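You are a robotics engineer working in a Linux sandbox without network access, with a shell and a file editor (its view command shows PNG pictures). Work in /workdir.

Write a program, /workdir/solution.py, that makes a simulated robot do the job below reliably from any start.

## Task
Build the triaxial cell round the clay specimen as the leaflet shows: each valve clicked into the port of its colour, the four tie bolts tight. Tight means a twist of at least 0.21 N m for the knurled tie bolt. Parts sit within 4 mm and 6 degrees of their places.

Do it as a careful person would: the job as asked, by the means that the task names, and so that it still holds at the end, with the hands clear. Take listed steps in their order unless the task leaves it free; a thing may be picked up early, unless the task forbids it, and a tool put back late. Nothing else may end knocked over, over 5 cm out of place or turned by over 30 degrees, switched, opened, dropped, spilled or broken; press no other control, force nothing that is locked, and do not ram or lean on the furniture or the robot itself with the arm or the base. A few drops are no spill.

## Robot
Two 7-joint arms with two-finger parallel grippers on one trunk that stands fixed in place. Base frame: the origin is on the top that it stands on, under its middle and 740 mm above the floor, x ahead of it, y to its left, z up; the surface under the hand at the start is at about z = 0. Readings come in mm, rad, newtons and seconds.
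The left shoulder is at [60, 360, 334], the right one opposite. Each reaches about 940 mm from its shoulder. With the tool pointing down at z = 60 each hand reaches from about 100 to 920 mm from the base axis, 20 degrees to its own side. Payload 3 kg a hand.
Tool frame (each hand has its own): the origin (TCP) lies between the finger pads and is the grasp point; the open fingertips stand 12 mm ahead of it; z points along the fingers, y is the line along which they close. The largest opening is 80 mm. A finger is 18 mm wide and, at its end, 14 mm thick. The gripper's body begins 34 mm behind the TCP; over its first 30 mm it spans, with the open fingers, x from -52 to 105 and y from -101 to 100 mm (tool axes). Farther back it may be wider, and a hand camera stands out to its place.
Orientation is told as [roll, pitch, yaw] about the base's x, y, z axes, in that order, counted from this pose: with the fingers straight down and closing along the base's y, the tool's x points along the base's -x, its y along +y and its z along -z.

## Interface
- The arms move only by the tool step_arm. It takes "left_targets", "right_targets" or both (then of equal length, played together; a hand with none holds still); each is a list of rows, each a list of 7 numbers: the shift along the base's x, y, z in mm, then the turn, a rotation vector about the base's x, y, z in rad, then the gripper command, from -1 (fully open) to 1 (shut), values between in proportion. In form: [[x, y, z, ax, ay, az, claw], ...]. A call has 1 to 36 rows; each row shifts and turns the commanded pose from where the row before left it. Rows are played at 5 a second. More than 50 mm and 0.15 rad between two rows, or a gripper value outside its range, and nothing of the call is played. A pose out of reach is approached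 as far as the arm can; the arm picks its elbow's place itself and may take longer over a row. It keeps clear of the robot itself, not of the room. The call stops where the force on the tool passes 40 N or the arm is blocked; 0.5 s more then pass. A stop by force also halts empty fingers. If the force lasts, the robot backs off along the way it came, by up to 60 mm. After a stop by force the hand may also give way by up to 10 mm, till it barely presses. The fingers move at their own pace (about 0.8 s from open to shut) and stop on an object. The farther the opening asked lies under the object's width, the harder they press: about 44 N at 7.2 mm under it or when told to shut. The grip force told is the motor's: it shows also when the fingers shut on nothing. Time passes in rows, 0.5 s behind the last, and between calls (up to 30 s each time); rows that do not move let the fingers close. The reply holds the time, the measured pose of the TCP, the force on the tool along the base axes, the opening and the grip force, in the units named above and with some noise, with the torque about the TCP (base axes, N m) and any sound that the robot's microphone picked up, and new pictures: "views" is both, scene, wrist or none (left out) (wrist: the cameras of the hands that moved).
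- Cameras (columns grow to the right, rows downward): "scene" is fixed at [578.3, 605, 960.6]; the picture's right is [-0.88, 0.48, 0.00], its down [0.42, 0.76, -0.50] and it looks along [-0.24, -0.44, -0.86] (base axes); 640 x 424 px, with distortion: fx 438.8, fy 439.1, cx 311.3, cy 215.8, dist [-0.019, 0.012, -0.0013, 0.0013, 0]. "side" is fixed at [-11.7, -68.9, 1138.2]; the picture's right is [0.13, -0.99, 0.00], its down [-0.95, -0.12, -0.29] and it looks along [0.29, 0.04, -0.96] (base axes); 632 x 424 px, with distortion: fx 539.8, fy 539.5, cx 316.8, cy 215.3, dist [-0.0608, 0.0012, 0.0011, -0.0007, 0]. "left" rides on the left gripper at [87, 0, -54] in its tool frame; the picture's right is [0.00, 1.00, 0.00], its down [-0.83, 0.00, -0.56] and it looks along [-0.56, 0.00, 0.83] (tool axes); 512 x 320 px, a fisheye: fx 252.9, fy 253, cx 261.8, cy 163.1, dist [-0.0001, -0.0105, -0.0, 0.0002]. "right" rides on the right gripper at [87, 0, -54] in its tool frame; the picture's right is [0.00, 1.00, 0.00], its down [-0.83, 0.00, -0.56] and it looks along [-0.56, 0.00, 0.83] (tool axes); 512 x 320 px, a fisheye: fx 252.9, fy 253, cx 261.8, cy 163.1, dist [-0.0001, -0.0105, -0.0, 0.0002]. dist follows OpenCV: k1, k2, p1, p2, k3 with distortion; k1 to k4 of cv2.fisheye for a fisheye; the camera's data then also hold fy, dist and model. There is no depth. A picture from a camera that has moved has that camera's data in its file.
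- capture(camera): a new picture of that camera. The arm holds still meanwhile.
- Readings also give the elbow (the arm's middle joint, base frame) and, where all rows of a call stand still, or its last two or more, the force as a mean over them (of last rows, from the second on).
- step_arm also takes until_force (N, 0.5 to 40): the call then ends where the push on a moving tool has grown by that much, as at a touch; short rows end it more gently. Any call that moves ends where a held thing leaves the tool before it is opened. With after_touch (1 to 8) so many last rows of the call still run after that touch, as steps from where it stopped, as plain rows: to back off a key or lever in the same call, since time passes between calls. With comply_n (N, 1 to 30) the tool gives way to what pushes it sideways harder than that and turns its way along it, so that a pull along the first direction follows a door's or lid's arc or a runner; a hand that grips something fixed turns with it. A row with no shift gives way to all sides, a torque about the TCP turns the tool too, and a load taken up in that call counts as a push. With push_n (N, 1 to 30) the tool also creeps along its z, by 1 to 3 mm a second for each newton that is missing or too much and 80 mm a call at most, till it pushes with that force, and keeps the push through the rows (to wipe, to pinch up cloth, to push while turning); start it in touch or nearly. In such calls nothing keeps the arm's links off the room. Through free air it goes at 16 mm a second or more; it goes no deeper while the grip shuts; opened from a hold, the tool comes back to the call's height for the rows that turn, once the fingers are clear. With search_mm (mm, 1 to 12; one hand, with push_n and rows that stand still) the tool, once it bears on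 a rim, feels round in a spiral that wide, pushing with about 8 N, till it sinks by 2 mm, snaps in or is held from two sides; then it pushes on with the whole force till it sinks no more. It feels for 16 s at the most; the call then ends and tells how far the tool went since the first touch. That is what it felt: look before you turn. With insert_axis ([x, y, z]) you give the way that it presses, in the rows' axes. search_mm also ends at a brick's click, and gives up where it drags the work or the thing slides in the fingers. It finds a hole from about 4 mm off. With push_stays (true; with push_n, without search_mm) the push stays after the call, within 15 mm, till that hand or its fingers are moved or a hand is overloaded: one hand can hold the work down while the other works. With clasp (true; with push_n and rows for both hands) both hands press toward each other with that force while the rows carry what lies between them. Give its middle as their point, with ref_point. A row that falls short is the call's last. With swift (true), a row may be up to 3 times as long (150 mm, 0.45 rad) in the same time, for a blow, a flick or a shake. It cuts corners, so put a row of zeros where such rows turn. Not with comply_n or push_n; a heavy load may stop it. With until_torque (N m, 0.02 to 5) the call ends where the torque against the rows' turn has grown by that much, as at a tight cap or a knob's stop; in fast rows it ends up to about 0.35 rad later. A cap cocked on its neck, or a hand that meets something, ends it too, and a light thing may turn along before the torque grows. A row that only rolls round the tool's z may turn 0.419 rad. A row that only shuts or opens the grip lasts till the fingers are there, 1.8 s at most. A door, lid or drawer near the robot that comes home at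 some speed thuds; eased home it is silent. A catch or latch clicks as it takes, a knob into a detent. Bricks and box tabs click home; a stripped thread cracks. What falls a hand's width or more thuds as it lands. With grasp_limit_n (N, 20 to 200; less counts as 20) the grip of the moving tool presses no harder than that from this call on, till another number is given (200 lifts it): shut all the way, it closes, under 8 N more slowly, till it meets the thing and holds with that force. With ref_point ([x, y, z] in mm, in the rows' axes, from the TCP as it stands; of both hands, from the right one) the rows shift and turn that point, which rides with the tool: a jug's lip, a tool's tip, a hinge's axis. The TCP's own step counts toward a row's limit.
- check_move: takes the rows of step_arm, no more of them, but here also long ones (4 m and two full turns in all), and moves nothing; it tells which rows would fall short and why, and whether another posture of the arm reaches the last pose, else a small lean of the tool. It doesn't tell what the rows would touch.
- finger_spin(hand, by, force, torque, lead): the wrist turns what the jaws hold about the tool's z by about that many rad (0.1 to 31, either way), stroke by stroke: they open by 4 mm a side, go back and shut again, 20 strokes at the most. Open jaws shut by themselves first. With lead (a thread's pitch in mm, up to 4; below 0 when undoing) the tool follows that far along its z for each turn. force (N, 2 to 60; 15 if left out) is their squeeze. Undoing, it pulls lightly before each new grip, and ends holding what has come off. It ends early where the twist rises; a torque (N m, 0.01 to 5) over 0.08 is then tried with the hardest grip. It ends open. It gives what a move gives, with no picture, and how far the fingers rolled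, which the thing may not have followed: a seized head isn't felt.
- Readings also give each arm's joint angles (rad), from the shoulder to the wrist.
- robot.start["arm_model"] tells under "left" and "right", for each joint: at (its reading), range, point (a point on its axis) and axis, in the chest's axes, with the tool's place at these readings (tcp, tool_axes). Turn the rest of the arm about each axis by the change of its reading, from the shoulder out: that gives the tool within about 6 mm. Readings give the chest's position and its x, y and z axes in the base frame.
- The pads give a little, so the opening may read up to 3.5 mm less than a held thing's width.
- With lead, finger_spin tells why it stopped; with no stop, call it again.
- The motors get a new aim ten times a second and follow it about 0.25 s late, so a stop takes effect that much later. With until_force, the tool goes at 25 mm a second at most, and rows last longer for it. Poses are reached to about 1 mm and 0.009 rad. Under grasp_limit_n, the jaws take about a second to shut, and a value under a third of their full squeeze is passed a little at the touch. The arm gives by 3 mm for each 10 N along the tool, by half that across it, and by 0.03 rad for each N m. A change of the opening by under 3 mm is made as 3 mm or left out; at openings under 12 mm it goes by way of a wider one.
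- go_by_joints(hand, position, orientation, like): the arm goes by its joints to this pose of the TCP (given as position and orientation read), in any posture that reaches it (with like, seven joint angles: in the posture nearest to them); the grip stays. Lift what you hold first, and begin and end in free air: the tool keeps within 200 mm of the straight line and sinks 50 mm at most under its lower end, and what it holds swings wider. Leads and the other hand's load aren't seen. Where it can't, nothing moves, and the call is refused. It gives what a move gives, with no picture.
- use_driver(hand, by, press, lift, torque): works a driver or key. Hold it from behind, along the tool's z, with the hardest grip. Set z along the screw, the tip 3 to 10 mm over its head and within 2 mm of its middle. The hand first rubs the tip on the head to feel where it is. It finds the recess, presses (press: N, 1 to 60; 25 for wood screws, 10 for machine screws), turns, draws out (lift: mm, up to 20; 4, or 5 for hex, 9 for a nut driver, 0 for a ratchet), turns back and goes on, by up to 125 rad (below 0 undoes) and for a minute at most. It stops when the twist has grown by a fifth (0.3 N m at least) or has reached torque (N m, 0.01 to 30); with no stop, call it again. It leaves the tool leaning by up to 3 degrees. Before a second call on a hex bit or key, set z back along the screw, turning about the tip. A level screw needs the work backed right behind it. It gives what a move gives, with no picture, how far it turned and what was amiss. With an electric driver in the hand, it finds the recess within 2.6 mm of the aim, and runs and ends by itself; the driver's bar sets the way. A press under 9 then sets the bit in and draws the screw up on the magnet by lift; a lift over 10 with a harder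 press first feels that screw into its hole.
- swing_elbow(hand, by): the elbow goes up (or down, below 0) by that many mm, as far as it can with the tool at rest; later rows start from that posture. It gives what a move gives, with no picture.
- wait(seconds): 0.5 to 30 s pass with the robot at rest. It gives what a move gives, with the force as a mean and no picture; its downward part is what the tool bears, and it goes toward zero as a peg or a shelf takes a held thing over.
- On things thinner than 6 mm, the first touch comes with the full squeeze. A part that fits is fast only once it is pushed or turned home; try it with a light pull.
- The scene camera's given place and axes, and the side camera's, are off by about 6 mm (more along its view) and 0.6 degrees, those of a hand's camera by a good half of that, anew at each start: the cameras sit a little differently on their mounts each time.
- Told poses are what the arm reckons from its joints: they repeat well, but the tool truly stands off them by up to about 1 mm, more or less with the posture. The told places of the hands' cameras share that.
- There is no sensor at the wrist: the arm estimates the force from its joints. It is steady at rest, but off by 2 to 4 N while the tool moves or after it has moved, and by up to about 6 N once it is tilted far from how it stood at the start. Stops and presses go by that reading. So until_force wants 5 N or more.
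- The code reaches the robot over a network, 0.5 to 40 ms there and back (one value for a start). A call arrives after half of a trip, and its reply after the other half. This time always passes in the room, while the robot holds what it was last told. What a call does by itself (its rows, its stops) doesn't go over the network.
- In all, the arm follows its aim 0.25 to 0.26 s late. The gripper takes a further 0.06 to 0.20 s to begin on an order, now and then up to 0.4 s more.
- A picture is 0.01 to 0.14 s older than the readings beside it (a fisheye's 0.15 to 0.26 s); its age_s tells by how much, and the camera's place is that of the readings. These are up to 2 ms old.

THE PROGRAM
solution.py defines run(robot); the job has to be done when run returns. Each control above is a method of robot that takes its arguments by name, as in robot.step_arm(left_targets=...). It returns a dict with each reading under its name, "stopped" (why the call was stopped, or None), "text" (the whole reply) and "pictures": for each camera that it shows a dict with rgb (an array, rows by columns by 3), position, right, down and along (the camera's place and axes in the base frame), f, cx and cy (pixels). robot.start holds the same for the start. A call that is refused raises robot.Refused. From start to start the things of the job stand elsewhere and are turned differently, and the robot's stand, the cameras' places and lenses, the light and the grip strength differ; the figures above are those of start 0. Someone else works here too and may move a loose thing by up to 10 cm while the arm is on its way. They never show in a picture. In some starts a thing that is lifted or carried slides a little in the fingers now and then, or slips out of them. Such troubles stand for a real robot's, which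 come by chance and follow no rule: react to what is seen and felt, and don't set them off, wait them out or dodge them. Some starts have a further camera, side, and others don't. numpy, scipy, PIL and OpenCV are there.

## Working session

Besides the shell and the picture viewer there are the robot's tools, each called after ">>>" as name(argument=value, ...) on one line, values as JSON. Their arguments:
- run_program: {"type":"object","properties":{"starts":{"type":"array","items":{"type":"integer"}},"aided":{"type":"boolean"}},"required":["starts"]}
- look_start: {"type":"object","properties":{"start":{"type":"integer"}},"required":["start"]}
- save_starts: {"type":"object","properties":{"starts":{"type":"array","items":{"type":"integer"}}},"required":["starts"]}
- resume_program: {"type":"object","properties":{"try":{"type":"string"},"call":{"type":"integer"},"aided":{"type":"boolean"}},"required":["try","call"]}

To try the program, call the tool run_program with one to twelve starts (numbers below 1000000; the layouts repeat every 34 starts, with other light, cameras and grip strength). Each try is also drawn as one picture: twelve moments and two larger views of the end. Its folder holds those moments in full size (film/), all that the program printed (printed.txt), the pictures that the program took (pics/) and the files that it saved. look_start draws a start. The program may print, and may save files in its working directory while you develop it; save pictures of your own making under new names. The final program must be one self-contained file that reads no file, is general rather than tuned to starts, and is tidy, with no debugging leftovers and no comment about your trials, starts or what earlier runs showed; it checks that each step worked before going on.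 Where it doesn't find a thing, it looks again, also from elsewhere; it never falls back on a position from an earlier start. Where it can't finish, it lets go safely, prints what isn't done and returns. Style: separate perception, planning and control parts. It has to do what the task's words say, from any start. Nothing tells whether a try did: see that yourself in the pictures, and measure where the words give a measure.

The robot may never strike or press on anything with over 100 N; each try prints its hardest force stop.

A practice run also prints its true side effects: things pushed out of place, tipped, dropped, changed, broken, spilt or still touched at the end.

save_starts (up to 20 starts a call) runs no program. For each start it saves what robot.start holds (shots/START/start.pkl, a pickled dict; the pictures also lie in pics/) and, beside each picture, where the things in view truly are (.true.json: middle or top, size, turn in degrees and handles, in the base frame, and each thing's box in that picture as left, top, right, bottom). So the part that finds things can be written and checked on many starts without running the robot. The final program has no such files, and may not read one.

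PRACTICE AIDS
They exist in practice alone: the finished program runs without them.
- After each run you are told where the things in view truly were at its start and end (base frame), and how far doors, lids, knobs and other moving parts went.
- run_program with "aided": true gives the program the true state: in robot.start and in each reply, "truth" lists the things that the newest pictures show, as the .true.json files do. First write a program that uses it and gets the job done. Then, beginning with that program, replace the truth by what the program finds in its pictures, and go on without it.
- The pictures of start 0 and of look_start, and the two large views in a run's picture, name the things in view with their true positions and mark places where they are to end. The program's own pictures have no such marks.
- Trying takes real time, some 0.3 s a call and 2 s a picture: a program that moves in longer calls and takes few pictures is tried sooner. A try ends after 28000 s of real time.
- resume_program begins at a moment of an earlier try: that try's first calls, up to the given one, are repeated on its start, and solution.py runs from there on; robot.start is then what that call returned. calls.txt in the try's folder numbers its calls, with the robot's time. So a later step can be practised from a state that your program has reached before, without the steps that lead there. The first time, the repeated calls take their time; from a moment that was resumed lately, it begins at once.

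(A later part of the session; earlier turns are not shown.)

```bash
cd /workdir; cat src/c_parts.py; cat src/d2_looks.py; sed -n 1,110p src/d3_find.py
```

```text
# ============================================================================
# The parts.  Each has its origin in the middle of its underside and z upward.
# ============================================================================

COLOURS = ("red", "blue", "green", "yellow")
VALVES = [f"valve {colour}" for colour in COLOURS]
BOLTS = [f"bolt {number}" for number in (1, 2, 3, 4)]
DECK = 22.0
SPIGOT_TOP = 33.0
PEDESTAL_TOP = 44.0
PORTS = np.array([[x, -92.0, DECK] for x in (-57, -19, 19, 57)])
BOLT_HOLES = np.array([[x, y, 0.0] for x, y in ((-44, -44), (44, 44), (44, -44), (-44, 44))])
PLATE_FACE = 18.0
RACK_HOLES = np.array([[x, 0.0, 0.0] for x in (-100, -50, 0, 50, 100)])
LEAFLET_FACE = Pose(R=turn(-EY * 0.96))

# Round parts as (radius, bottom, top) sections.
TURNED = {
    "valve": [(4, 0, 12), (8, 12, 32), (10, 32, 47)],
    "ring": [(46.5, 0, 5)],
    "stone": [(19, 0, 6.4)],
    "specimen": [(19, 0, 76)],
    "cap": [(19, 0, 21)],
    "chamber": [(46, 0, 140)],
    "bolt": [(4, 0, 167), (14, 167, 191)],
    "piston": [(6, 0, 115)],
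    "anvil": [(13, 0, 22)],
}
FACE_TO_FACE = ("stone", "specimen", "cap")
RODS = ("bolt", "piston")
REVERSIBLE = ("specimen", "chamber", "piston")
# The short ones, with the radius of the hole in one of their faces, and whether that is the upper face.
STUBBY = {"cap": (8.85, True), "anvil": (7.0, False)}
SHAPES = {kind: [Solid.cylinder(*s) for s in sections] for kind, sections in TURNED.items()}
SHAPES.update({
    "base": [Solid.block((-75, 75), (-112, 64), (0, DECK)), Solid.cylinder(39, 0, SPIGOT_TOP),
             Solid.cylinder(19, 0, PEDESTAL_TOP)],
    "plate": [Solid.block((-57, 57), (-57, 57), (0, PLATE_FACE)), Solid.cylinder(16, 0, 46)],
    "tray": [Solid.block((-125, 125), (-50, 50), (0, 8))],
    "valve stand": [Solid.block((-90, 90), (-22, 22), (0, 22))],
    "bolt rack": [Solid.block((-125, 125), (-30, 30), (0, 50))],
    "unseen": [Solid.block((150, 900), (-800, 800), (0, 270))],
    "leaflet": [Solid.block((0, 310), (-212, 212), (-250, 0)).at(LEAFLET_FACE)],
})


def kind_of(name):
    """'valve red' is a valve and 'stone 2' a stone."""
    return name if name in SHAPES else name.split()[0]


def middle_of(name, pose):
    return pose(TURNED[kind_of(name)][-1][2] / 2 * EZ)


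def end_for_end(name, pose):
    return pose * Pose(TURNED[kind_of(name)][-1][2] * EZ, turn(EY * np.pi))


def opaque(name):
    """The solids of a part that hide what is behind them."""
    return [] if name in ("ring", "chamber") else SHAPES[kind_of(name)]


def solids_of(things, without=()):
    return [s.at(pose) for name, pose in things.items() if name not in without for s in SHAPES[kind_of(name)]]


# ============================================================================
# Perception: what the parts look like
# ============================================================================

def outline(x, y, z):
    corners = [vec(x[i], y[j], z) for i, j in ((0, 0), (1, 0), (1, 1), (0, 1))]
    return list(zip(corners, corners[1:] + corners[:1]))


def box_edges(solid):
    (x, y, z) = np.array([solid.pose.p - solid.half, solid.pose.p + solid.half]).T
    return outline(x, y, z[0]) + outline(x, y, z[1])


def grid(x, y, z):
    return np.array(list(itertools.product(*map(np.atleast_1d, (x, y, z)))), float)


def trace(rims, lines, spacing):
    """Points along level circles (radius, centre) and straight lines, with their directions."""
    points, tangents = [np.zeros((0, 3))], [np.zeros((0, 3))]
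    for radius, centre in rims:
        spokes = circle(1, 0, int(np.clip(2 * np.pi * radius / spacing, 10, 120)))
        points.append(radius * spokes + (centre if np.ndim(centre) else centre * EZ))
        tangents.append(np.cross(EZ, spokes))
    for a, b in lines:
        a, b = vec(a), vec(b)
        count = int(np.clip(norm(b - a) / spacing, 3, 50))
        points.append(np.linspace(a, b, count + 2)[1:-1])
        tangents.append(np.tile(unit(b - a), (count, 1)))
    return np.vstack(points), np.vstack(tangents)


# A way for a part to lie, turned by up to swing either way, and the clues that give it away.
# A clue is (paint, points) that have that paint, ("not " + paint, points), or
# ("edge", points, directions).  The search goes through them in their order.
# A rest with a handicap is easily mistaken, and has to fit that much better.
Rest = namedtuple("Rest", "pose swing clues handicap", defaults=[0.0])


class Look:
    """A part's edges, for measuring its pose, and its rests, the usual one first, for searching.

    Leanings are rests with one end propped up on something else.  The hallmark is a clue that
    has to hold in a close look.
    """

    def __init__(self, rests, rims=(), walls=(), lines=(), least=0.55, leanings=(), hallmark=None):
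        self.rests, self.rims, self.walls, self.lines = rests, list(rims), walls, list(lines)
        self.least, self.leanings, self.hallmark = least, leanings, hallmark

    def edges(self, eye, spacing):
        """Edge points and directions as seen from a point in the part's frame."""
        lines = list(self.lines)
        for radius, bottom, top in self.walls:
            if norm(eye[:2]) > 1.5 * radius:
                for side in (1, -1):
                    foot = radius * heading(bearing(eye) + side * np.arccos(radius / norm(eye[:2])))
                    lines.append((foot + bottom * EZ, foot + top * EZ))
        return trace(self.rims, lines, spacing)


def edge_clue(rims=(), lines=(), spacing=8):
    return ("edge", *trace(rims, lines, spacing))


def upright(clues, height=0.0, swing=0.0):
    return Rest(Pose(height * EZ), swing, clues)


def on_its_side(kind, clues=(), slope=0.0, handicap=0.0):
    sections = TURNED[kind]
    radius, _, top = sections[-1]
    sides = [(vec(0, s * r, a), vec(0, s * r, b)) for r, a, b in sections for s in (1, -1)]
    edges = edge_clue(lines=sides + [(vec(0, -radius, top), vec(0, radius, top))], spacing=max(top / 12, 4))
    height = max(r * np.cos(slope) - z * np.sin(slope) for r, *ends in sections for z in ends)
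    pose = Pose([-top / 2 * np.cos(slope), 0, height], turn(EY * (np.pi / 2 - slope)))
    return Rest(pose, np.pi, [*clues, edges], handicap)


def on_its_head(kind, clues=()):
    radius, bottom, top = TURNED[kind][-1]
    return Rest(Pose(top * EZ, turn(EY * np.pi)), 0.0, [*clues, edge_clue([(radius, bottom)], spacing=4)])


def painted(paint, radius, bottom, top):
    """Clues to a section of a round part that lies on its side."""
    along = np.linspace(bottom, top, 5)[[2, 1, 3]]
    return [(paint, grid(0, (0, -0.6 * radius, 0.6 * radius), along)),
            ("not " + paint, np.vstack([grid(0, (-radius - 7, radius + 7), along[1:]), grid(0, (-6, 6), top + 7)]))]


def valve_look(colour):
    head, beside = painted(colour, *TURNED["valve"][-1])
    body = ("yellow", grid(0, (-4, 4), (16, 22, 28)))
    lying = on_its_side("valve", [head, body, (beside[0], np.vstack([beside[1], grid(0, 0, (2, 6))]))], np.radians(5))
    upended = on_its_head("valve", [(colour, circle(8.5, 36, 8)), ("yellow", circle(6, 13, 6)), (beside[0], circle(22, 40, 8))])
    leanings = [on_its_side("valve", lying.clues[:-1], slope, 0.05) for slope in (-0.35, -0.7, 0.55)]
    return Look([lying, upended], [(8, 47), (9.8, 45), (9.8, 32), (8, 11.8), (2.5, 0)],
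                [(4, 3, 12), (8, 12, 32), (9.8, 32, 45)], leanings=leanings)


def block_look(kind, holes, patches):
    edges = box_edges(SHAPES[kind][0])
    return Look([upright([("wood", patches), edge_clue(lines=edges[4:], spacing=15)], swing=np.pi / 2)], holes, lines=edges)


def leaflet_look():
    sides = [LEAFLET_FACE([a, b]) for a, b in outline((0, 297), (-210, 210), 0)]
    margin = LEAFLET_FACE(np.vstack([grid(8, (0, -100, 100), 0), grid((12, 90), (-203, 203), 0)]))
    beside = np.vstack([grid(-14, (0, -100, 100, -200, 200), 0), LEAFLET_FACE(grid((12, 60), (-230, 230), 0))])
    clues = [("paper", margin), ("not paper", beside), edge_clue(lines=sides[3:], spacing=25),
             edge_clue(lines=sides[::2], spacing=20)]
    return Look([upright(clues, swing=0.6)], lines=sides, least=0.45)


def base_look():
    deck = box_edges(SHAPES["base"][0])
    discs = [(13.7, p + 0.6 * EZ) for p in PORTS]
    holes = [(4.1, p + DECK * EZ) for p in BOLT_HOLES]
    clues = [(colour, p + circle(10, 0, 6)) for colour, p in zip(COLOURS, PORTS)]
    clues += [edge_clue(discs + holes), edge_clue(lines=deck[4:], spacing=15)]
    return Look([upright(clues, swing=np.pi)], discs + holes + [(4.2, p + 0.5 * EZ) for p in PORTS], lines=deck)


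def plate_look():
    face = box_edges(SHAPES["plate"][0])[4:]
    holes = [(4.6, p + PLATE_FACE * EZ) for p in BOLT_HOLES]
    clues = [("blue", circle(38, PLATE_FACE, 8)), ("not blue", circle(8, 40, 4)),
             edge_clue(lines=face, spacing=12), edge_clue(holes + [(16, 46)])]
    return Look([upright(clues, swing=np.pi)], holes + [(16, 46), (7.1, 46), (16, PLATE_FACE)], [(16, PLATE_FACE, 46)], face)


def make_looks():
    ring = [("red", circle(43, 3, 16)), ("not red", circle(31, 3, 8)), edge_clue([(46.5, 3), (39.5, 3)])]
    stone = [("cream", circle(12, 6, 6)), ("not cream", circle(28, 6, 8)), edge_clue([(19, 6.4)], spacing=5)]
    specimen = [("brown", circle(12, 70, 6)), ("brown", circle(12, 8, 6)), edge_clue([(19, 76)], spacing=5)]
    cap = [edge_clue([(19, 21)], spacing=6), edge_clue([(8.85, 21)], spacing=4), ("grey", circle(13, 21, 6))]
    chamber = [edge_clue([(46, z)], spacing=12) for z in (115.7, 25, 140)]
    bands = [("cream", grid(-44, (0, -14, 14), (30, 110))), ("grey", grid(-44, (-14, 14), (12, 48, 92, 128))),
             edge_clue(lines=[(vec(-44.5, -18, z), vec(-44.5, 18, z)) for z in (25, 35.5, 105.7, 115.7)])]
    bolt, knob = [("yellow", circle(8, 185, 6)), edge_clue([(14, 191)], spacing=4)], painted("yellow", 13, 174, 191)
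    streaks = [edge_clue(lines=[(vec(0, y, 0), vec(0, y, 115)) for y in ys], spacing=s) for ys, s in (((0,), 12), ((-3, 3), 5))]
    steel = ("steel", grid(0, (-3, 3), (10, 34, 57, 81, 105)))
    piston = [*streaks, steel, ("not edgy", grid(0, (-3, 0, 3), (-7, -11, 122, 126)))]
    anvil = [("dark", circle(7, 16, 6)), ("not dark", circle(28, 11, 8))]
    return {
        "base": base_look(),
        "plate": plate_look(),
        "leaflet": leaflet_look(),
        "tray": block_look("tray", [], grid((0, -10, 115, -115), (40, -40), 8)),
        "valve stand": block_look("valve stand", [(4.8, p) for p in grid((-57, -19, 19, 57), 0, 22)],
                                  grid((0, -78, 78), (13, -13), 22)),
        "bolt rack": block_look("bolt rack", [], grid((0, -115, 115, 60, -60), (20, -20), 50)),
        **{f"valve {colour}": valve_look(colour) for colour in COLOURS},
        "ring": Look([upright(ring, 17), upright(ring)], [(46.5, 4.7), (39.9, 4.7)]),
        "stone": Look([upright(stone, 17), upright(stone)], [(19, 6.4), (19, 0)]),
        "specimen": Look([upright(specimen), on_its_side("specimen", painted("brown", 19, 0, 76))],
                         [(19, 76), (19, 0)], [(19, 0, 76)]),
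        "cap": Look([upright(cap), on_its_head("cap", cap[2:]), on_its_side("cap")],
                    [(19, 21), (8.85, 21), (19, 0)], [(19, 0, 21)]),
        "chamber": Look([upright(chamber), on_its_side("chamber", bands, handicap=0.18)],
                        [(46, z) for z in (0, 25, 35.5, 105.7, 115.7, 140)], [(46, 0, 140)], least=0.4),
        "bolt": Look([upright(bolt, 6), on_its_side("bolt", knob, 0.06)],
                     [(13.55, 191), (13.55, 177), (7.9, 168)], [(13.55, 177, 191), (3.9, 0, 167)],
                     leanings=[on_its_side("bolt", knob, slope, 0.04) for slope in (-0.1, -0.26, -0.42, -0.6, 0.2, 0.35)],
                     hallmark=("yellow", circle(4, 184, 6))),
        "piston": Look([upright([edge_clue([(5.5, 114.5)], spacing=2)], 6), on_its_side("piston", piston)],
                       [(4.5, 115), (6, 113.5)], [(6, 3, 113)],
                       leanings=[on_its_side("piston", piston, slope, 0.06) for slope in (0.25, 0.5, 0.75)], hallmark=steel),
        "anvil": Look([upright(anvil + [edge_clue([(12.5, 20)], spacing=4)]), on_its_head("anvil", anvil),
                       on_its_side("anvil", painted("dark", 13, 0, 22))],
                      [(13, 0), (13, 19.5), (10.5, 22)], [(13, 0, 19.5)], hallmark=("steel", anvil[0][1])),
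    }


LOOKS = make_looks()


def look_of(name):
    return LOOKS.get(name) or LOOKS.get(kind_of(name))


# ============================================================================
# Perception: searching and measuring
# ============================================================================

def clue_values(views, clue, p, R):
    """How well a clue holds, from 0 to 1, for a part at positions p and rotations R."""
    name, points = clue[:2]
    places = points @ np.swapaxes(R, -1, -2) + p[:, None]
    middles = places.mean(1)
    worth = np.array([v.sees(middles) / norm(middles - v.camera.p) ** 7 for v in views])
    worth = worth / (worth.max(0) + 1e-40) if len(views) > 1 else np.ones((1, len(p)))
    total, weight = np.zeros(places.shape[:2]), np.full(places.shape[:2], 1e-3)
    for view, share in zip(views, worth):
        use = np.flatnonzero(share > 0.12)
        pixels = view.pixels(places[use])
        if name == "edge":
            dx, dy = np.moveaxis(unit(view.pixels(places[use] + clue[2] @ np.swapaxes(R[use], -1, -2)) - pixels), -1, 0)
            value = dot(view.sample(view.layer("grain"), pixels), np.stack([dy * dy - dx * dx, -2 * dx * dy], -1))
        else:
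            value = view.sample(view.layer(name.split()[-1]), pixels)
            value = 1 - value if name.startswith("not") else value
        seen = view.sees(places[use], pixels) * share[use, None]
        total[use] += value * seen
        weight[use] += seen
    counted = weight > 0.01
    return (total / weight).sum(1) / np.maximum(counted.sum(1), 0.6 * len(points))


def best_of(scores, count):
    """The indices of the best scores, with no leaning among those that are much alike."""
    return np.argsort(np.random.default_rng(0).uniform(0, 0.01, len(scores)) - scores)[:count]


def search(views, rest, centre, reach, count=3):
    """The likeliest poses of a part that rests so within reach (x, y) of centre, with their scores."""
    step = np.clip(1.7 * min(v.mm_per_pixel(centre) for v in views), 1.5, 3.0)
    p = grid(*(np.arange(c - r, c + r, step) for c, r in zip(centre, np.broadcast_to(reach, 2))), 0)
    R = np.broadcast_to(rest.pose.R, (len(p), 3, 3))
    if rest.swing:
        paint, points = rest.clues[0][:2]
        anchor = rest.pose(points[0] if paint != "edge" else points[len(points) // 4])
        paint = "edgy" if paint == "edge" else paint
        spots = p[clue_values(views, (paint, anchor[None] * EZ), p, np.broadcast_to(np.eye(3), R.shape)) > 0.4]
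        spots = spots[::len(spots) // 12000 + 1]
        size = max(norm(rest.pose(clue[1]) - anchor).max() for clue in rest.clues)
        yaws = turn(np.outer(np.arange(-rest.swing, rest.swing, np.clip(1.5 * step / size, 0.04, 0.15)), EZ))
        p = (spots[:, None] + yaws @ (rest.pose.p - anchor * vec(1, 1, 0))).reshape(-1, 3)
        R = np.tile(yaws @ rest.pose.R, (len(spots), 1, 1))
    else:
        p = p + rest.pose.p
    score = np.zeros(len(p))
    for clue, keep in zip(rest.clues, [20000, 8000] + [4000] * len(rest.clues)):
        for first in range(0, len(p), 20000):
            part = slice(first, first + 20000)
            score[part] += clue_values(views, clue, p[part], R[part]) / len(rest.clues)
        best = best_of(score, keep)
        p, R, score = p[best], R[best], score[best]
    found, best = [], np.argsort(-score)
    p, R, score = p[best], R[best], score[best]
    while len(p) and len(found) < count:
        found.append((score[0], Pose(p[0], R[0])))
        apart = norm(p - p[0]) > 12
        p, R, score = p[apart], R[apart], score[apart]
    return found


Matches = namedtuple("Matches", "view points normals pixels strength")
Measure = namedtuple("Measure", "pose quality seen")


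def match_edges(view, name, pose, reach):
    """The picture's edges that lie within reach pixels of the part's visible edges."""
    eye = pose.inverse()(view.camera.p)
    points, tangents = look_of(name).edges(eye, 3 * view.mm_per_pixel(pose.p))
    places = pose(points)
    pixels = view.pixels(places)
    along = view.pixels(pose(points + tangents)) - pixels
    normals = unit(along)[:, ::-1] * [1, -1]
    shown = view.sees(places, pixels + 2 * normals) & view.sees(places, pixels - 2 * normals)
    for solid in opaque(name):
        shown &= solid.first_hit(eye, points - eye, -0.5) > 1
    points, pixels, normals, along = points[shown], pixels[shown], normals[shown], unit(along[shown])
    offsets = np.arange(-reach - 1, reach + 1.1, 0.5)
    lines = pixels[:, None] + offsets[:, None] * normals[:, None]
    profile = sum(view.sample(view.layer("contrast"), lines + k * along[:, None]) for k in (-1, 0, 1)) / 3
    slope = norm(profile[:, 2:] - profile[:, :-2])
    before, at, after = slope[:, :-2], slope[:, 1:-1], slope[:, 2:]
    peaks = ((at >= before) & (at > after)) * np.sqrt(at) * np.exp(-(offsets[2:-2] / reach) ** 2)
    row, best = np.arange(len(points)), peaks.argmax(1)
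    before, at, after = before[row, best], at[row, best], after[row, best]
    shift = offsets[2:-2][best] + np.clip(0.25 * (after - before) / (2 * at - before - after + 1e-9), -0.25, 0.25)
    strength = ramp(at, 0.008, 0.04) * (peaks[row, best] > 0)
    return Matches(view, points, normals, pixels + shift[:, None] * normals, strength)


def misfit(matches, pose, camera=None):
    return dot(matches.view.pixels(pose(matches.points), camera) - matches.pixels, matches.normals)


def solve(residuals, strength, start, spread, scale):
    """Robust least squares for unknowns that are thought to lie within spread of nought."""
    x, free = start.copy(), np.flatnonzero(spread)
    for _ in range(4):
        r = residuals(x)
        J = np.stack([(residuals(x + 1e-4 * np.eye(len(x))[k]) - r) / 1e-4 for k in free], -1)
        weight = strength / (1 + (r / scale) ** 2) ** 2
        prior = 1 / spread[free] ** 2
        x[free] -= np.linalg.solve(J.T @ (J * weight[:, None]) + np.diag(prior), J.T @ (weight * r) + prior * x[free])
    return x
```

```bash
cd /workdir; cat dev/hooks.py dev/edit.py dev/off2.py dev/t_init.py dev/t_10.py; cat tmp/x.py; cat dev/sum.sh; sed -n 1,60p src/d1_view.py
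```

```text
# ---- development hooks (not part of the final file) ----
import pickle,time,re,traceback,sys
np.set_printoptions(precision=2,suppress=True,linewidth=170)
LOG=open('log.txt','w'); SHOTS=[]; G={}
def log(*a):
    print(f"[{G['rig'].reply.get('clock',0):6.1f}]" if 'rig' in G else '',*a,file=LOG,flush=True)
def print(*a,**k): __import__('builtins').print(*a,**k) if k else log('>>',*a)
_look=Rig.look
def _look2(s,arm):
    cap=s.robot.capture; box={}
    class P:
        def __getattr__(_,k): return getattr(real,k)
        def capture(_,**k): box['r']=cap(**k); return box['r']
    real=s.robot; s.robot=P()
    try: v=_look(s,arm)
    finally: s.robot=real
    r=box['r']; v.truth=r.get('truth'); v.index=len(SHOTS)
    SHOTS.append(dict(cam=arm.hand,tag=sys._getframe(1).f_code.co_name,pic=r['pictures'][arm.hand],truth=r.get('truth'),state={k:x for k,x in s.reply.items() if k not in('pictures','text','arm_model','truth')},
       things={n:(p.p,p.R) for n,p in s.things.items()},loads={h:(a.load,a.held.p,a.held.R) for h,a in s.arms.items() if a.load},corr=(arm.eye.correction.p,arm.eye.correction.R),white=arm.eye.white,calibrated=arm.eye.calibrated))
    return v
Rig.look=_look2
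_rinit=Rig.__init__
def _rinit2(s,robot): _rinit(s,robot); G['rig']=s
Rig.__init__=_rinit2
def dump(robot):
    pickle.dump(SHOTS,open('shots.pkl','wb')); pickle.dump({k:v for k,v in G.get('start',robot.start).items() if k!='pictures'},open('start.pkl','wb'))
    rig=G['rig']; pickle.dump(dict(things={n:(p.p,p.R) for n,p in rig.things.items()},eyes={h:(a.eye.correction.p,a.eye.correction.R,a.eye.white) for h,a in rig.arms.items()}),open('end.pkl','wb'))
_run=run
def run(robot):
    t=time.time()
    try: _run(robot)
    except (Exception,Budget): log(traceback.format_exc())
    try:
        T={}
        for cam in('scene','side','left','right'):
            try: r=robot.capture(camera=cam)
            except Exception: continue
            for x in r.get('truth') or []: T[x['name'],tuple(x['centre'])]=x
        pickle.dump(list(T.values()),open('truth_end.pkl','wb'))
    finally: log('real',round(time.time()-t),'cpu',round(time.process_time())); dump(robot)
NAMES={'cell base':'base','porous stone':'stone','clay specimen':'specimen','specimen top cap':'cap','seal ring':'ring','clear chamber':'chamber','top plate':'plate','loading piston':'piston','piston anvil':'anvil','knurled tie bolt':'bolt',**{f'{c} valve':f'valve {c}' for c in COLOURS}}
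def terr(n,pose,T):
    if not T: return ''
    k=n if n in NAMES.values() else kind_of(n)
    mid=vec(0,-24,22) if n=='base' else vec(0,0,23) if n=='plate' else vec(0,0,TURNED[kind_of(n)][-1][2]/2) if kind_of(n) in TURNED else vec(0,0,0)
    c=[(pose(mid)-t['centre'],t) for t in T if NAMES.get(t['name'])==k]
    if not c: return 'no truth'
    e,t=min(c,key=lambda x:norm(x[0]))
    return f"err {e.round(1)} tilt {np.degrees(angle_between(pose.axis,EZ)):.1f}/{t['tilt']}"+(f" yaw {np.degrees(wrap(pose.yaw-np.radians(t['yaw']),np.pi/2)):.1f}" if n in('base','plate') else '')
def extra(l):
    s=' | '.join(x for x in l['text'].split('\n') if x.strip() and not x.startswith(('head pan','left_','right_','chest','clock','left joints','right joints')))
    return re.sub(r'stops so far: [^|]*','',s).replace('stopped in row','@').replace("the force on the tool changed by as much as was asked; the commanded pose now lies on the row's line, as far along as the tool got",'touch')[:300]
def state(a):
    l=a.rig.reply; h=a.hand
    return f"{h[0].upper()} p={l[h+'_position']} F={l[h+'_wrist_force']} Tz={l[h+'_ft_torque'][2]} w={l[h+'_width']} g={l[h+'_gripper_force']}"
_call=Arm.call
def _call2(s,control,**k):
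    try: r=_call(s,control,**k)
    except Trouble as t: log('   refused',t); raise
    e=extra(r).strip(' |')
    if e or any(x in k for x in('until_force','until_torque','push_n','grasp_limit_n')): log('   ',control,{a:b for a,b in k.items() if not a.endswith('targets') and a not in('like','position','orientation','hand')},state(s),e)
    return r
Arm.call=_call2
def traced(cls,name,after=None):
    f=getattr(cls,name)
    def g(s,*a,**k):
        if not after: log('==',name,*[x for x in a if isinstance(x,(str,int,float))])
        r=f(s,*a,**k)
        if after: log('  ',name,after(s,r,*a,**k))
        return r
    g.title=name; setattr(cls,name,g)
_measure=measure
def measure(views,name,guess,*a,**k):
    r=_measure(views,name,guess,*a,**k); who=sys._getframe(1).f_code.co_name
    if who not in('find','calibrate','measure_held','measure_hanging','measure_around'): log('   measure',who,name,f'#{views[0].index} q{r.quality:.2f} n{r.seen} moved',(r.pose.p-guess.p).round(1),terr(name,r.pose,views[0].truth))
    return r
_ma=measure_around
def measure_around(views,name,guess):
    r=_ma(views,name,guess)
    if len(views)<12: log('   around',name,f'#{views[0].index} q{r.quality:.2f} n{r.seen} moved',(r.pose.p-guess.p).round(1),terr(name,r.pose,views[0].truth))
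    return r
_mh=measure_held
def measure_held(view,name,held):
    r=_mh(view,name,held); log('   held',name,f'#{view.index} q{r.quality:.2f} n{r.seen} moved',held.twist_to(r.pose)*vec(1,1,1,57,57,57),terr(name,view.tool*r.pose,view.truth),'before',terr(name,view.tool*held,view.truth)); return r
_find=find
def find(views,name,*a,**k):
    r=_find(views,name,*a,**k)
    if len(views)<12 or r is None: log('   find',name,r and r.p,r and terr(name,r,views[0].truth))
    return r
traced(Workshop,'calibrate',lambda s,f,arm:f"{arm.hand} q{f.quality:.2f} {f.pose.p} {np.degrees(f.pose.yaw):.2f} {arm.eye.correction.p} {np.degrees(rotvec_of(arm.eye.correction.R))}")
# snapshots for resuming
SNAPS=[]
def freeze(x):
    if isinstance(x,Pose): return ('Pose',x.p,x.R)
    if isinstance(x,Arm): return x.hand
    if isinstance(x,(Grip,WayOut)): return (type(x).__name__,*map(freeze,x))
    if isinstance(x,dict): return {k:freeze(v) for k,v in x.items()}
    if isinstance(x,list): return [freeze(v) for v in x]
    return x
def thaw(x):
    if isinstance(x,tuple) and x and isinstance(x[0],str): return globals()[x[0]](*map(thaw,x[1:]))
    if isinstance(x,dict): return {k:thaw(v) for k,v in x.items()}
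    if isinstance(x,list): return [thaw(v) for v in x]
    return x
def snapshot(j,title):
    SNAPS.append(freeze(dict(clock=j.rig.reply.get('clock',0),title=title,things=j.things,job={k:v for k,v in vars(j).items() if k not in('rig','things','arms')},
      arms={a.hand:dict(arm={k:v for k,v in vars(a).items() if k not in('rig','robot','chain','eye','hand')},eye=dict(vars(a.eye),mounts=a.eye.mounts[-3:])) for a in j.arms})))
    pickle.dump(SNAPS,open('snaps.pkl','wb'))
def restore(j,s):
    s=thaw(s); j.things.update(s['things']); vars(j).update(s['job']); j.able=j.arms
    for a in j.arms: vars(a).update(s['arms'][a.hand]['arm']); vars(a.eye).update(s['arms'][a.hand]['eye'])
_persist=Builder.persist
def _persist2(j,step,*a,**k):
    snapshot(j,' '.join([getattr(step,'title',step.__name__),*map(str,a)]))
    try: return _persist(j,step,*a,**k)
    except Trouble: raise
    except Exception: log(traceback.format_exc()); raise
Builder.persist=_persist2
class Resumed:
    def __init__(s,robot,d):
        s._r=robot; s.start={**pickle.load(open(d+'/start.pkl','rb')),**robot.start,'pictures':{}}
    def __getattr__(s,k): return getattr(s._r,k)
def resume(pattern,clock,first,prepare=None):
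    global _run
    import glob
    d=sorted(glob.glob('/workdir/runs/'+pattern))[-1]
    def go(robot):
        j=Builder(Resumed(robot,d)); G['start']=j.rig.robot.start
        if prepare: prepare(j,d)
        else: restore(j,[s for s in pickle.load(open(d+'/snaps.pkl','rb')) if abs(s['clock']-clock)<0.06][-1])
        if callable(first): return first(j)
        steps=j.steps(); steps=steps[[t for t,_ in steps].index(first):]
        for t,s in steps: s()
        log('all done'); j.stand_back()
    _run=go
class Budget(BaseException): pass
LIMIT=dict(clock=2900,real=5400); T0=time.time()
_call3=Arm.call
def _call4(s,control,**k):
    if s.rig.reply.get('clock',0)>LIMIT['clock'] or time.time()-T0>LIMIT['real']: raise Budget('out of budget')
    return _call3(s,control,**k)
Arm.call=_call4
# watch the stack and the base
W={}
_call5=Arm.call
def _call6(s,control,**k):
    r=_call5(s,control,**k); T=r.get('truth') or []
    b=[t for t in T if t['name']=='cell base']; c=[t for t in T if t['name']=='specimen top cap' and 138<t['centre'][2]<148]
    if b and c:
        b,c=b[0],c[0]; y=np.radians(b['yaw']); ax=np.array(b['centre'][:2])+24*np.array([-np.sin(y),np.cos(y)])
        now=dict(cap=np.array(c['centre'][:2])-ax,yaw=c['yaw']-b['yaw'],base=ax,byaw=b['yaw'],tilt=(b['tilt'],c['tilt']),t=r['clock'])
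        if not W or norm(now['cap']-W['cap'])>1.45 or abs((now['yaw']-W['yaw']+180)%360-180)>2.5 or norm(ax-W['base'])>1.45 or abs(now['byaw']-W['byaw'])>1.5 or now['tilt']!=W['tilt']:
            rows=k.get(s.hand+'_targets'); log('!! stack',{a:np.round(x,1).tolist() for a,x in now.items() if a!='t'},'last seen',W.get('seen'),control,rows and np.sum(rows,0)[:6].round(2),'by',' < '.join(f.name for f in traceback.extract_stack()[::-1][1:9] if f.name not in('g','play','shift')),state(s)); W.update(now)
        W['seen']=r['clock']
    return r
Arm.call=_call6
def sub(f,a,b,n=1):
    f='/workdir/'+f; s=open(f).read(); assert s.count(a)>=1,(f,a); assert n==0 or s.count(a)==n,(f,a,s.count(a)); open(f,'w').write(s.replace(a,b))
def cut(f,a,b,new):
    f='/workdir/'+f; s=open(f).read(); i=s.index(a); k=s.index(b,i); open(f,'w').write(s[:i]+new+s[k:])
from off import *
def P(t): return Pose(*t)
class Run:
    def __init__(s,pat):
        s.d=d=sorted(glob.glob('/workdir/runs/'+pat))[-1]
        s.S=pickle.load(open(d+'/shots.pkl','rb')); s.st=pickle.load(open(d+'/start.pkl','rb')); e=pickle.load(open(d+'/end.pkl','rb'))
        s.things={n:P(t) for n,t in e['things'].items()}
        s.chains={h:Chain(s.st,h) for h in('left','right')}; s.eyes={h:Eye() for h in s.chains}
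        for x in s.S: s.eyes[x['cam']].note(s.tool(x),x['pic'])
        for h,y in s.eyes.items(): y.correction=P(e['eyes'][h][:2]); y.white=e['eyes'][h][2]; y.calibrated=True
        s.fixed=MAST+robot_solids(s.chains['left'])+robot_solids(s.chains['right'])
    def tool(s,x,h=None):
        z=x['state']; h=h or x['cam']; return Pose(z[h+'_position'],Rotation.from_euler('xyz',z[h+'_orientation']).as_matrix()@TOOL_DOWN)
    def view(s,i):
        x=s.S[i]; h=x['cam']; z=x['state']; v=View(x['pic'],s.eyes[h],z[h+'_width'],arm_spheres(s.chains,z,h)).behind(s.fixed)
        v.truth=x['truth']; v.things={n:P(t) for n,t in x['things'].items() if n!='unseen'}; v.loads={h:(l[0],Pose(l[1],l[2])) for h,l in x['loads'].items()}; v.hand=h; v.i=i; return v
    def truth(s,idx):
        T={}
        for i in idx:
            for t in s.S[i]['truth'] or []: T[(t['name'],tuple(t['centre']))]=t
        return list(T.values())
from t_mc import *
ks=[int(a) for a in sys.argv[1:] if int(a) in L]
for k in ks:
    T=L[k]; out=[]
    for n in ORDER:
        if n not in T: out.append(n+':missing'); continue
        S=scene(T,n); j.things.clear(); j.things.update(S); p=T[n]; j.things[n]=p; j.able=j.arms
        c=j.cost_of(n,p)
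        if c>7:
            out.append(f"{n}: d{c:.1f} p{j.cost_of(n,p,pinches,j.arms)+2:.1f} s{j.cost_of(n,p,j.shoves,j.arms)+6:.1f}")
    print(k,out,flush=True)
from t_mc import *
T=L[10]; j.things.clear(); j.things.update(scene(T,'piston')); j.things['piston']=T['piston']
for a in j.arms: print(a.hand,j.cost_of('piston',T['piston'],grasps,[a]))
rng=np.random.default_rng(1); res=[]
for i in range(14):
    T=L[rng.integers(34)]; j.things.clear(); j.things.update(scene(T,'chamber')); room=j.rig.room(j.arms[0])
    for _ in range(30):
        yaw=rng.uniform(0,6.28); p=Pose.flat(T['chamber'].p+rng.uniform(100,150)*heading(yaw)+rng.normal(0,80)*heading(yaw+1.57),yaw)*LOOKS['chamber'].rests[1].pose
        if room.gaps(p(np.linspace(20,120,6)[:,None]*EZ),46,room.solids+room.own).min()>0 and p.p[0]<640 and abs(p.p[1])<680: break
    j.things['chamber']=p; res.append(round(float(j.cost_of('chamber',p,raisings,j.arms)),1))
print(res)
traced(Workshop,'calibrate',lambda s,f,arm:f"{arm.hand} q{f.quality:.2f} {f.pose.p} {np.degrees(f.pose.yaw):.2f} {arm.eye.correction.p} {np.degrees(rotvec_of(arm.eye.correction.R))}")
traced(Workshop,'reach_for',lambda s,r,n,f,a: f"{n} {f.__name__} {r[1].hand} cost {r[1].cost:.1f} own {r[1].option.cost:.1f} park {r[1].parked[0]} able {[a.hand for a in s.able]}")
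traced(Workshop,'laying_plan',lambda s,p,a: f"{p.hand} cost {p.cost:.1f} at {p.option.way[0].p}")
for n in('fit_valve','set_aside','stack','hand_over','insert_bolt','run_down','draw_tight','fit_piston','fit_anvil','seek','recover','shove'): traced(Builder,n)
traced(Builder,'draw_tight',lambda s,r,*a,**k:f'angle {r:.2f} z {s.things[a[0]].p[2]:.1f} '+str([(t['centre'],t['yaw']) for t in s.rig.reply.get('truth') or [] if t['name'].startswith('knur')]))
traced(Builder,'lower',lambda s,r,arm,tool,*a,**k:f'short {r:.1f} end off {(arm.pose(arm.held.p)-tool(arm.held.p)).round(1)} end {arm.pose(arm.held.p).round(1)}')
traced(Builder,'dab',lambda s,r,*a,**k:f'in at {r}')
traced(Arm,'starts_thread',lambda s,r,*a:f'{r} {state(s)}')
traced(Arm,'wind',lambda a,r,*x:f'{r[0]:.2f} {r[1]} '+str([(t['centre'][2],t['yaw']) for t in a.rig.reply.get('truth') or [] if t['name'].startswith('knur')]))
traced(Builder,'press',lambda s,r,arm,tool,*a:f'{r} {state(arm)} short {arm.pose.p[2]-tool.p[2]:.1f}')
traced(Builder,'inspect',lambda s,r,n,view,*a:f'{n} ok')
traced(Builder,'gauge',lambda s,r,arm,*a:f'{r:.1f} held {arm.held.p}')
#!/bin/bash
for d in /workdir/runs/$1_start${2:-*}; do echo "--- $(basename $d) $(grep -E '\] real' $d/log.txt)"; grep -E '>> |Error|Budget' $d/log.txt | sed 's/; the commanded pose.*//; s/Trouble: //; s/ >> / /' | cut -c1-${W:-130} | head -${N:-14}; done
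# ============================================================================
# Perception: pictures
# ============================================================================

FAR_OFF = 1e4


def told_camera(picture):
    axes = np.array([picture["right"], picture["down"], picture["along"]], float).T
    return Pose(picture["position"], Rotation.from_matrix(axes).as_matrix())


def ramp(value, start, end):
    return np.clip((value - start) / (end - start), 0, 1)


# Ranges of hue, saturation and brightness, with the table taken as plain grey of brightness 1.
PAINTS = {
    "red": ((-10, 13), (0.35, 2), (0.2, 9)),
    "brown": ((17, 27), (0.42, 2), (0.15, 9)),
    "wood": ((29, 37), (0.28, 0.62), (0.3, 9)),
    "yellow": ((41, 56), (0.35, 2), (0.25, 9)),
    "green": ((110, 155), (0.28, 2), (0.2, 9)),
    "blue": ((208, 232), (0.4, 2), (0.2, 9)),
    "cream": ((35, 68), (0.09, 0.24), (0.9, 9)),
    "paper": ((30, 90), (0.08, 0.3), (0.45, 9)),
    "dark": ((-400, 400), (-1, 0.3), (-1, 0.62)),
    "grey": ((-400, 400), (-1, 0.12), (0.65, 9)),
    "steel": ((-400, 400), (-1, 0.2), (-1, 9)),
}


def gripper_blocks(opening):
    """The parts of a gripper that its own camera sees, as x, y, z ranges in the tool frame."""
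    blocks = [((-54, 23), vec(y, y + 26), (-60, -32)) for y in range(-104, 104, 26)]
    for side in (1, -1):
        inner = opening / 2
        blocks.append(((-10, 11), side * vec(inner - 1.5, inner + 16), (-14, 14.5)))
        blocks.append(((-12, 12.5), side * vec(inner + 2, inner + 22), (-22, -4)))
        blocks.append(((-13, 13.5), side * vec(inner + 4, inner + 30), (-34, -14)))
    return blocks


class View:
    """A picture from a hand's fisheye camera, with the camera's place."""

    def __init__(self, picture, eye, opening, robot_spheres):
        self.eye, self.told = eye, told_camera(picture)
        self.focus, self.centre = vec(picture["f"], picture["fy"]), vec(picture["cx"], picture["cy"])
        self.lens = vec(np.array(picture["dist"])[::-1], 1)
        self.rgb = picture["rgb"]
        self.layers = {}
        self.depth = self._free_depth(opening, robot_spheres)
        self.clear = self.depth == FAR_OFF

    @property
    def camera(self):
        return self.told * self.eye.correction

    @property
```

```bash
cd /workdir/runs; for d in 05[5-9]_* 06*; do n=$(grep -c '!! stack' $d/log.txt 2>/dev/null); [ "${n:-0}" -gt 1 ] && { echo "-- $d"; grep '!! stack' $d/log.txt | tail -n +2 | sed "s/!! stack //; s/'base': [^]]*], //; s/ [LR] p=.*//" | cut -c1-210 | head -3; }; done 2>/dev/null | head -70
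```

```text
-- 057_start11
[1083.2] {'cap': [-0.4, -0.8], 'yaw': 23.0, 'byaw': -18.0, 'tilt': [0, 0]} last seen 1081.1 step_arm [-0.55  0.88 -9.68  0.    0.    0.  ] by feel < lower < dab < catch_thread
[1563.8] {'cap': [0.6, -0.8], 'yaw': 22.0, 'byaw': -18.0, 'tilt': [0, 0]} last seen 1562.1 step_arm [ 0.   0.   0.  -0.  -0.  -0.7] by roll < draw_tight < persist < _persist2 < tighten
[1713.7] {'cap': [-0.8, -1.7], 'yaw': 23.0, 'byaw': -19.0, 'tilt': [0, 0]} last seen 1712.0 step_arm [ 0.   0.   0.   0.  -0.  -0.7] by roll < draw_tight < persist < _persist2 < tighten
-- 057_start13
[1471.2] {'cap': [0.1, -0.3], 'yaw': -50.0, 'byaw': -94.0, 'tilt': [0, 0]} last seen 1470.3 step_arm [0. 0. 0. 0. 0. 0.] by set_opening < grasp < strokes < draw_tight < persist
[1540.7] {'cap': [0.1, 0.1], 'yaw': -50.0, 'byaw': -95.0, 'tilt': [0, 0]} last seen 1539.8 step_arm [0. 0. 0. 0. 0. 0.] by set_opening < grasp < strokes < draw_tight < persist
[1738.2] {'cap': [-0.9, -0.9], 'yaw': -51.0, 'byaw': -95.0, 'tilt': [0, 1]} last seen 1736.3 step_arm [ 0.   0.  99.7  0.   0.   0. ] by glide < leave < release < fit_piston < persist
-- 057_start2
[ 866.7] {'cap': [-1.0, 1.6], 'yaw': 75.0, 'byaw': -89.0, 'tilt': [0, 0]} last seen 865.3 step_arm [-0.2   0.26 -5.25  0.    0.    0.  ] by feel < lower < stack < persist
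-- 057_start3
[ 714.0] {'cap': [0.0, 0.6], 'yaw': -39.0, 'byaw': -89.0, 'tilt': [0, 1]} last seen 712.6 step_arm [-0.06  0.12 -5.19  0.    0.    0.  ] by feel < lower < stack < persist
[ 714.9] {'cap': [1.0, 0.6], 'yaw': -39.0, 'byaw': -89.0, 'tilt': [0, 0]} last seen 714.0 step_arm [0. 0. 0. 0. 0. 0.] by set_opening < let_go < release < stack < persist < _persist2
[1446.0] {'cap': [1.0, 0.6], 'yaw': -39.0, 'byaw': -89.0, 'tilt': [0, 0]} last seen 1444.2 step_arm [ 0.   0.   0.  -0.  -0.  -0.7] by roll < draw_tight < persist < _persist2 < tighten
-- 057_start5
[ 850.9] {'cap': [1.1, 0.1], 'yaw': 238.0, 'byaw': -95.0, 'tilt': [0, 0]} last seen 850.0 step_arm [0. 0. 0. 0. 0. 0.] by set_opening < let_go < release < stack < persist < _persist2
[1045.7] {'cap': [1.1, -0.3], 'yaw': 238.0, 'byaw': -94.0, 'tilt': [0, 0]} last seen 1043.7 step_arm [-0.25 -0.25 -9.8   0.    0.    0.  ] by feel < lower < dab < catch_thread
[1702.3] {'cap': [0.1, 0.1], 'yaw': 238.0, 'byaw': -95.0, 'tilt': [0, 0]} last seen 1700.6 step_arm [ 0.   0.   0.   0.   0.  -0.7] by roll < draw_tight < persist < _persist2 < tighten
-- 058_start24
[1129.4] {'cap': [-0.2, -0.1], 'yaw': -25.0, 'byaw': 97.0, 'tilt': [0, 0]} last seen 1127.6 step_arm [-1.31  0.14 -9.5   0.    0.    0.  ] by _go < go < run < <module> < _run_code < _run_module_as_main
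[1396.5] {'cap': [-0.2, -0.1], 'yaw': -26.0, 'byaw': 97.0, 'tilt': [0, 0]} last seen 1395.2 step_arm [ 0.   0.   0.  -0.   0.  -1.2] by roll < _go < go < run < <module> < _run_code < _run_module_as_main
[1563.9] {'cap': [-0.1, -0.5], 'yaw': -25.0, 'byaw': 96.0, 'tilt': [0, 0]} last seen 1562.0 step_arm [ 0.    0.    0.    0.02 -0.01  1.9 ] by roll < _go < go < run < <module> < _run_code < _run_module_as_main
-- 060_start41
[1089.4] {'cap': [0.6, -1.4], 'yaw': 161.0, 'byaw': -77.0, 'tilt': [0, 1]} last seen 1088.4 step_arm [ 0.29 -0.36  0.01 -0.03  0.01 -0.  ] by glide < settle < stack < persist < _persist2
[1094.1] {'cap': [0.6, -0.4], 'yaw': 161.0, 'byaw': -77.0, 'tilt': [0, 0]} last seen 1093.0 step_arm [0. 0. 0. 0. 0. 0.] by set_opening < let_go < release < stack < persist < _persist2
[1918.8] {'cap': [-0.5, 1.0], 'yaw': 162.0, 'byaw': -78.0, 'tilt': [0, 0]} last seen 1917.0 step_arm [ 0.   0.   0.   0.  -0.  -0.7] by roll < draw_tight < persist < _persist2 < tighten
-- 060_start42
[ 795.1] {'cap': [0.2, 1.4], 'yaw': -159.0, 'byaw': 10.0, 'tilt': [0, 0]} last seen 793.6 step_arm [0. 0. 0. 0. 0. 0.] by set_opening < let_go < release < stack < persist < _persist2
[1466.4] {'cap': [0.2, 0.4], 'yaw': -159.0, 'byaw': 10.0, 'tilt': [0, 0]} last seen 1463.5 step_arm [ 0.    0.    0.    0.   -0.01 -4.4 ] by roll < run_down < persist < _persist2 < tighten < run
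[1743.2] {'cap': [-0.7, 0.2], 'yaw': -159.0, 'byaw': 8.0, 'tilt': [0, 0]} last seen 1741.4 step_arm [ 0.   0.   0.   0.   0.  -0.7] by roll < draw_tight < persist < _persist2 < tighten
-- 060_start48
[1831.1] {'cap': [0.2, -0.1], 'yaw': 188.0, 'byaw': -97.0, 'tilt': [0, 0]} last seen 1829.2 step_arm [ 0.   0.   0.   0.  -0.  -0.7] by roll < draw_tight < persist < _persist2 < tighten
[2041.2] {'cap': [1.2, 0.3], 'yaw': 188.0, 'byaw': -98.0, 'tilt': [0, 0]} last seen 2039.5 step_arm [ 0.    0.    0.    0.01 -0.   -1.3 ] by roll < wind < draw_tight < persist
[2157.2] {'cap': [1.4, 1.2], 'yaw': 189.0, 'byaw': -100.0, 'tilt': [0, 0]} last seen 2155.9 step_arm [0. 0. 0. 0. 0. 0.] by set_opening < grasp < strokes < draw_tight < persist
-- 060_start62
[ 765.2] {'cap': [-0.3, 0.1], 'yaw': -120.0, 'byaw': 4.0, 'tilt': [0, 0]} last seen 764.1 step_arm [0. 0. 0. 0. 0. 0.] by set_opening < let_go < release < stack < persist < _persist2
[ 987.8] {'cap': [-4.3, 2.1], 'yaw': -122.0, 'byaw': 4.0, 'tilt': [0, 0]} last seen 985.5 step_arm [ -0.18   0.41 -10.     0.     0.     0.  ] by feel < lower < dab < catch_thread
[1651.7] {'cap': [-4.7, 2.0], 'yaw': -122.0, 'byaw': 3.0, 'tilt': [0, 0]} last seen 1650.7 step_arm [ 0.   0.   0.   0.   0.  -0.5] by roll < wind < draw_tight < persist
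-- 060_start66
[1974.0] {'cap': [0.9, 0.2], 'yaw': 13.0, 'byaw': 7.0, 'tilt': [0, 0]} last seen 1972.7 step_arm [0. 0. 0. 0. 0. 0.] by set_opening < grasp < strokes < draw_tight < persist
[2188.8] {'cap': [-0.5, -0.9], 'yaw': 13.0, 'byaw': 6.0, 'tilt': [0, 0]} last seen 2186.9 step_arm [ 0.   0.   0.   0.  -0.  -0.7] by roll < draw_tight < persist < _persist2 < tighten
[2369.4] {'cap': [0.1, -0.9], 'yaw': 14.0, 'byaw': 5.0, 'tilt': [0, 0]} last seen 2367.5 step_arm [ 0.   0.   0.  -0.   0.  -0.7] by roll < draw_tight < persist < _persist2 < tighten
-- 060_start67
[1893.6] {'cap': [1.0, -0.7], 'yaw': 18.0, 'byaw': -93.0, 'tilt': [0, 0]} last seen 1891.7 step_arm [ 0.   0.   0.  -0.   0.  -0.7] by roll < draw_tight < persist < _persist2 < tighten
-- 060_start73
[1107.7] {'cap': [0.1, 0.1], 'yaw': 223.0, 'byaw': -95.0, 'tilt': [0, 0]} last seen 1106.6 step_arm [0. 0. 0. 0. 0. 0.] by set_opening < let_go < release < stack < persist < _persist2
[1527.5] {'cap': [0.1, 2.1], 'yaw': 224.0, 'byaw': -95.0, 'tilt': [0, 0]} last seen 1526.0 step_arm [ 0.    0.    0.   -0.17 -0.05 -1.19] by roll < starts_thread < is_fast < dab < catch_thread
-- 060_start74
[ 877.1] {'cap': [1.0, 0.2], 'yaw': -178.0, 'byaw': 88.0, 'tilt': [0, 0]} last seen 875.0 step_arm [ 0.27  0.32 -5.12  0.    0.    0.  ] by feel < lower < stack < persist
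[1282.9] {'cap': [1.0, -0.3], 'yaw': -178.0, 'byaw': 87.0, 'tilt': [0, 0]} last seen 1281.7 step_arm [0. 0. 0. 0. 0. 0.] by set_opening < grasp < strokes < run_down < persist < _persist2
[1698.7] {'cap': [1.0, 0.7], 'yaw': -178.0, 'byaw': 87.0, 'tilt': [0, 0]} last seen 1697.6 step_arm [0. 0. 0. 0. 0. 0.] by set_opening < grasp < strokes < draw_tight < persist
-- 061_start43
[ 784.5] {'cap': [-0.8, -0.9], 'yaw': -9.0, 'byaw': -83.0, 'tilt': [0, 0]} last seen 775.7 step_arm [ 0.59 -0.16 -5.04  0.    0.    0.  ] by feel < lower < stack < persist
[ 785.2] {'cap': [0.2, -0.9], 'yaw': -9.0, 'byaw': -83.0, 'tilt': [0, 1]} last seen 784.5 step_arm [0.42 0.05 0.36 0.   0.   0.  ] by glide < settle < stack < persist < _persist2
[ 787.5] {'cap': [0.2, -0.9], 'yaw': -9.0, 'byaw': -83.0, 'tilt': [0, 0]} last seen 785.9 step_arm [-0.18  0.05 -5.04  0.    0.    0.  ] by feel < lower < stack < persist
-- 061_start49
[1626.0] {'cap': [0.2, 0.6], 'yaw': -234.0, 'byaw': 170.0, 'tilt': [0, 0]} last seen 1624.2 step_arm [ 0.   0.   0.   0.  -0.  -0.7] by roll < draw_tight < persist < _persist2 < tighten
[1695.5] {'cap': [0.2, -0.4], 'yaw': -235.0, 'byaw': 170.0, 'tilt': [0, 0]} last seen 1694.4 step_arm [0. 0. 0. 0. 0. 0.] by set_opening < grasp < strokes < draw_tight < persist
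[1749.6] {'cap': [0.6, 0.6], 'yaw': -234.0, 'byaw': 169.0, 'tilt': [0, 0]} last seen 1747.8 step_arm [ 0.   0.   0.   0.  -0.  -0.7] by roll < draw_tight < persist < _persist2 < tighten
-- 061_start50
[1476.3] {'cap': [0.2, 0.0], 'yaw': 32.0, 'byaw': -2.0, 'tilt': [0, 0]} last seen 1474.6 step_arm [ 0.   0.   0.  -0.  -0.  -0.7] by roll < draw_tight < persist < _persist2 < tighten
-- 061_start51
[ 869.2] {'cap': [0.0, -0.2], 'yaw': 120.0, 'byaw': -92.0, 'tilt': [0, 0]} last seen 868.1 step_arm [ 0.22  0.07 -4.7   0.    0.    0.  ] by feel < lower < stack < persist
[1264.8] {'cap': [-1.0, -0.6], 'yaw': 119.0, 'byaw': -91.0, 'tilt': [0, 0]} last seen 1263.8 step_arm [0. 0. 0. 0. 0. 0.] by set_opening < grasp < strokes < run_down < persist < _persist2
[1582.0] {'cap': [0.0, 0.8], 'yaw': 120.0, 'byaw': -92.0, 'tilt': [0, 0]} last seen 1581.2 step_arm [ 0.   0.   0.   0.   0.  -1.3] by roll < wind < draw_tight < persist
-- 061_start52
[1572.0] {'cap': [0.1, 1.3], 'yaw': 23.0, 'byaw': -86.0, 'tilt': [0, 0]} last seen 1570.3 step_arm [ 0.   0.   0.   0.  -0.  -0.7] by roll < draw_tight < persist < _persist2 < tighten
[1670.5] {'cap': [0.0, 1.7], 'yaw': 23.0, 'byaw': -87.0, 'tilt': [0, 0]} last seen 1668.8 step_arm [ 0.   0.   0.  -0.  -0.  -0.7] by roll < draw_tight < persist < _persist2 < tighten
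[1743.3] {'cap': [0.0, 0.7], 'yaw': 24.0, 'byaw': -87.0, 'tilt': [0, 0]} last seen 1741.6 step_arm [ 0.   0.   0.  -0.   0.  -0.7] by roll < draw_tight < persist < _persist2 < tighten
-- 061_start69
```

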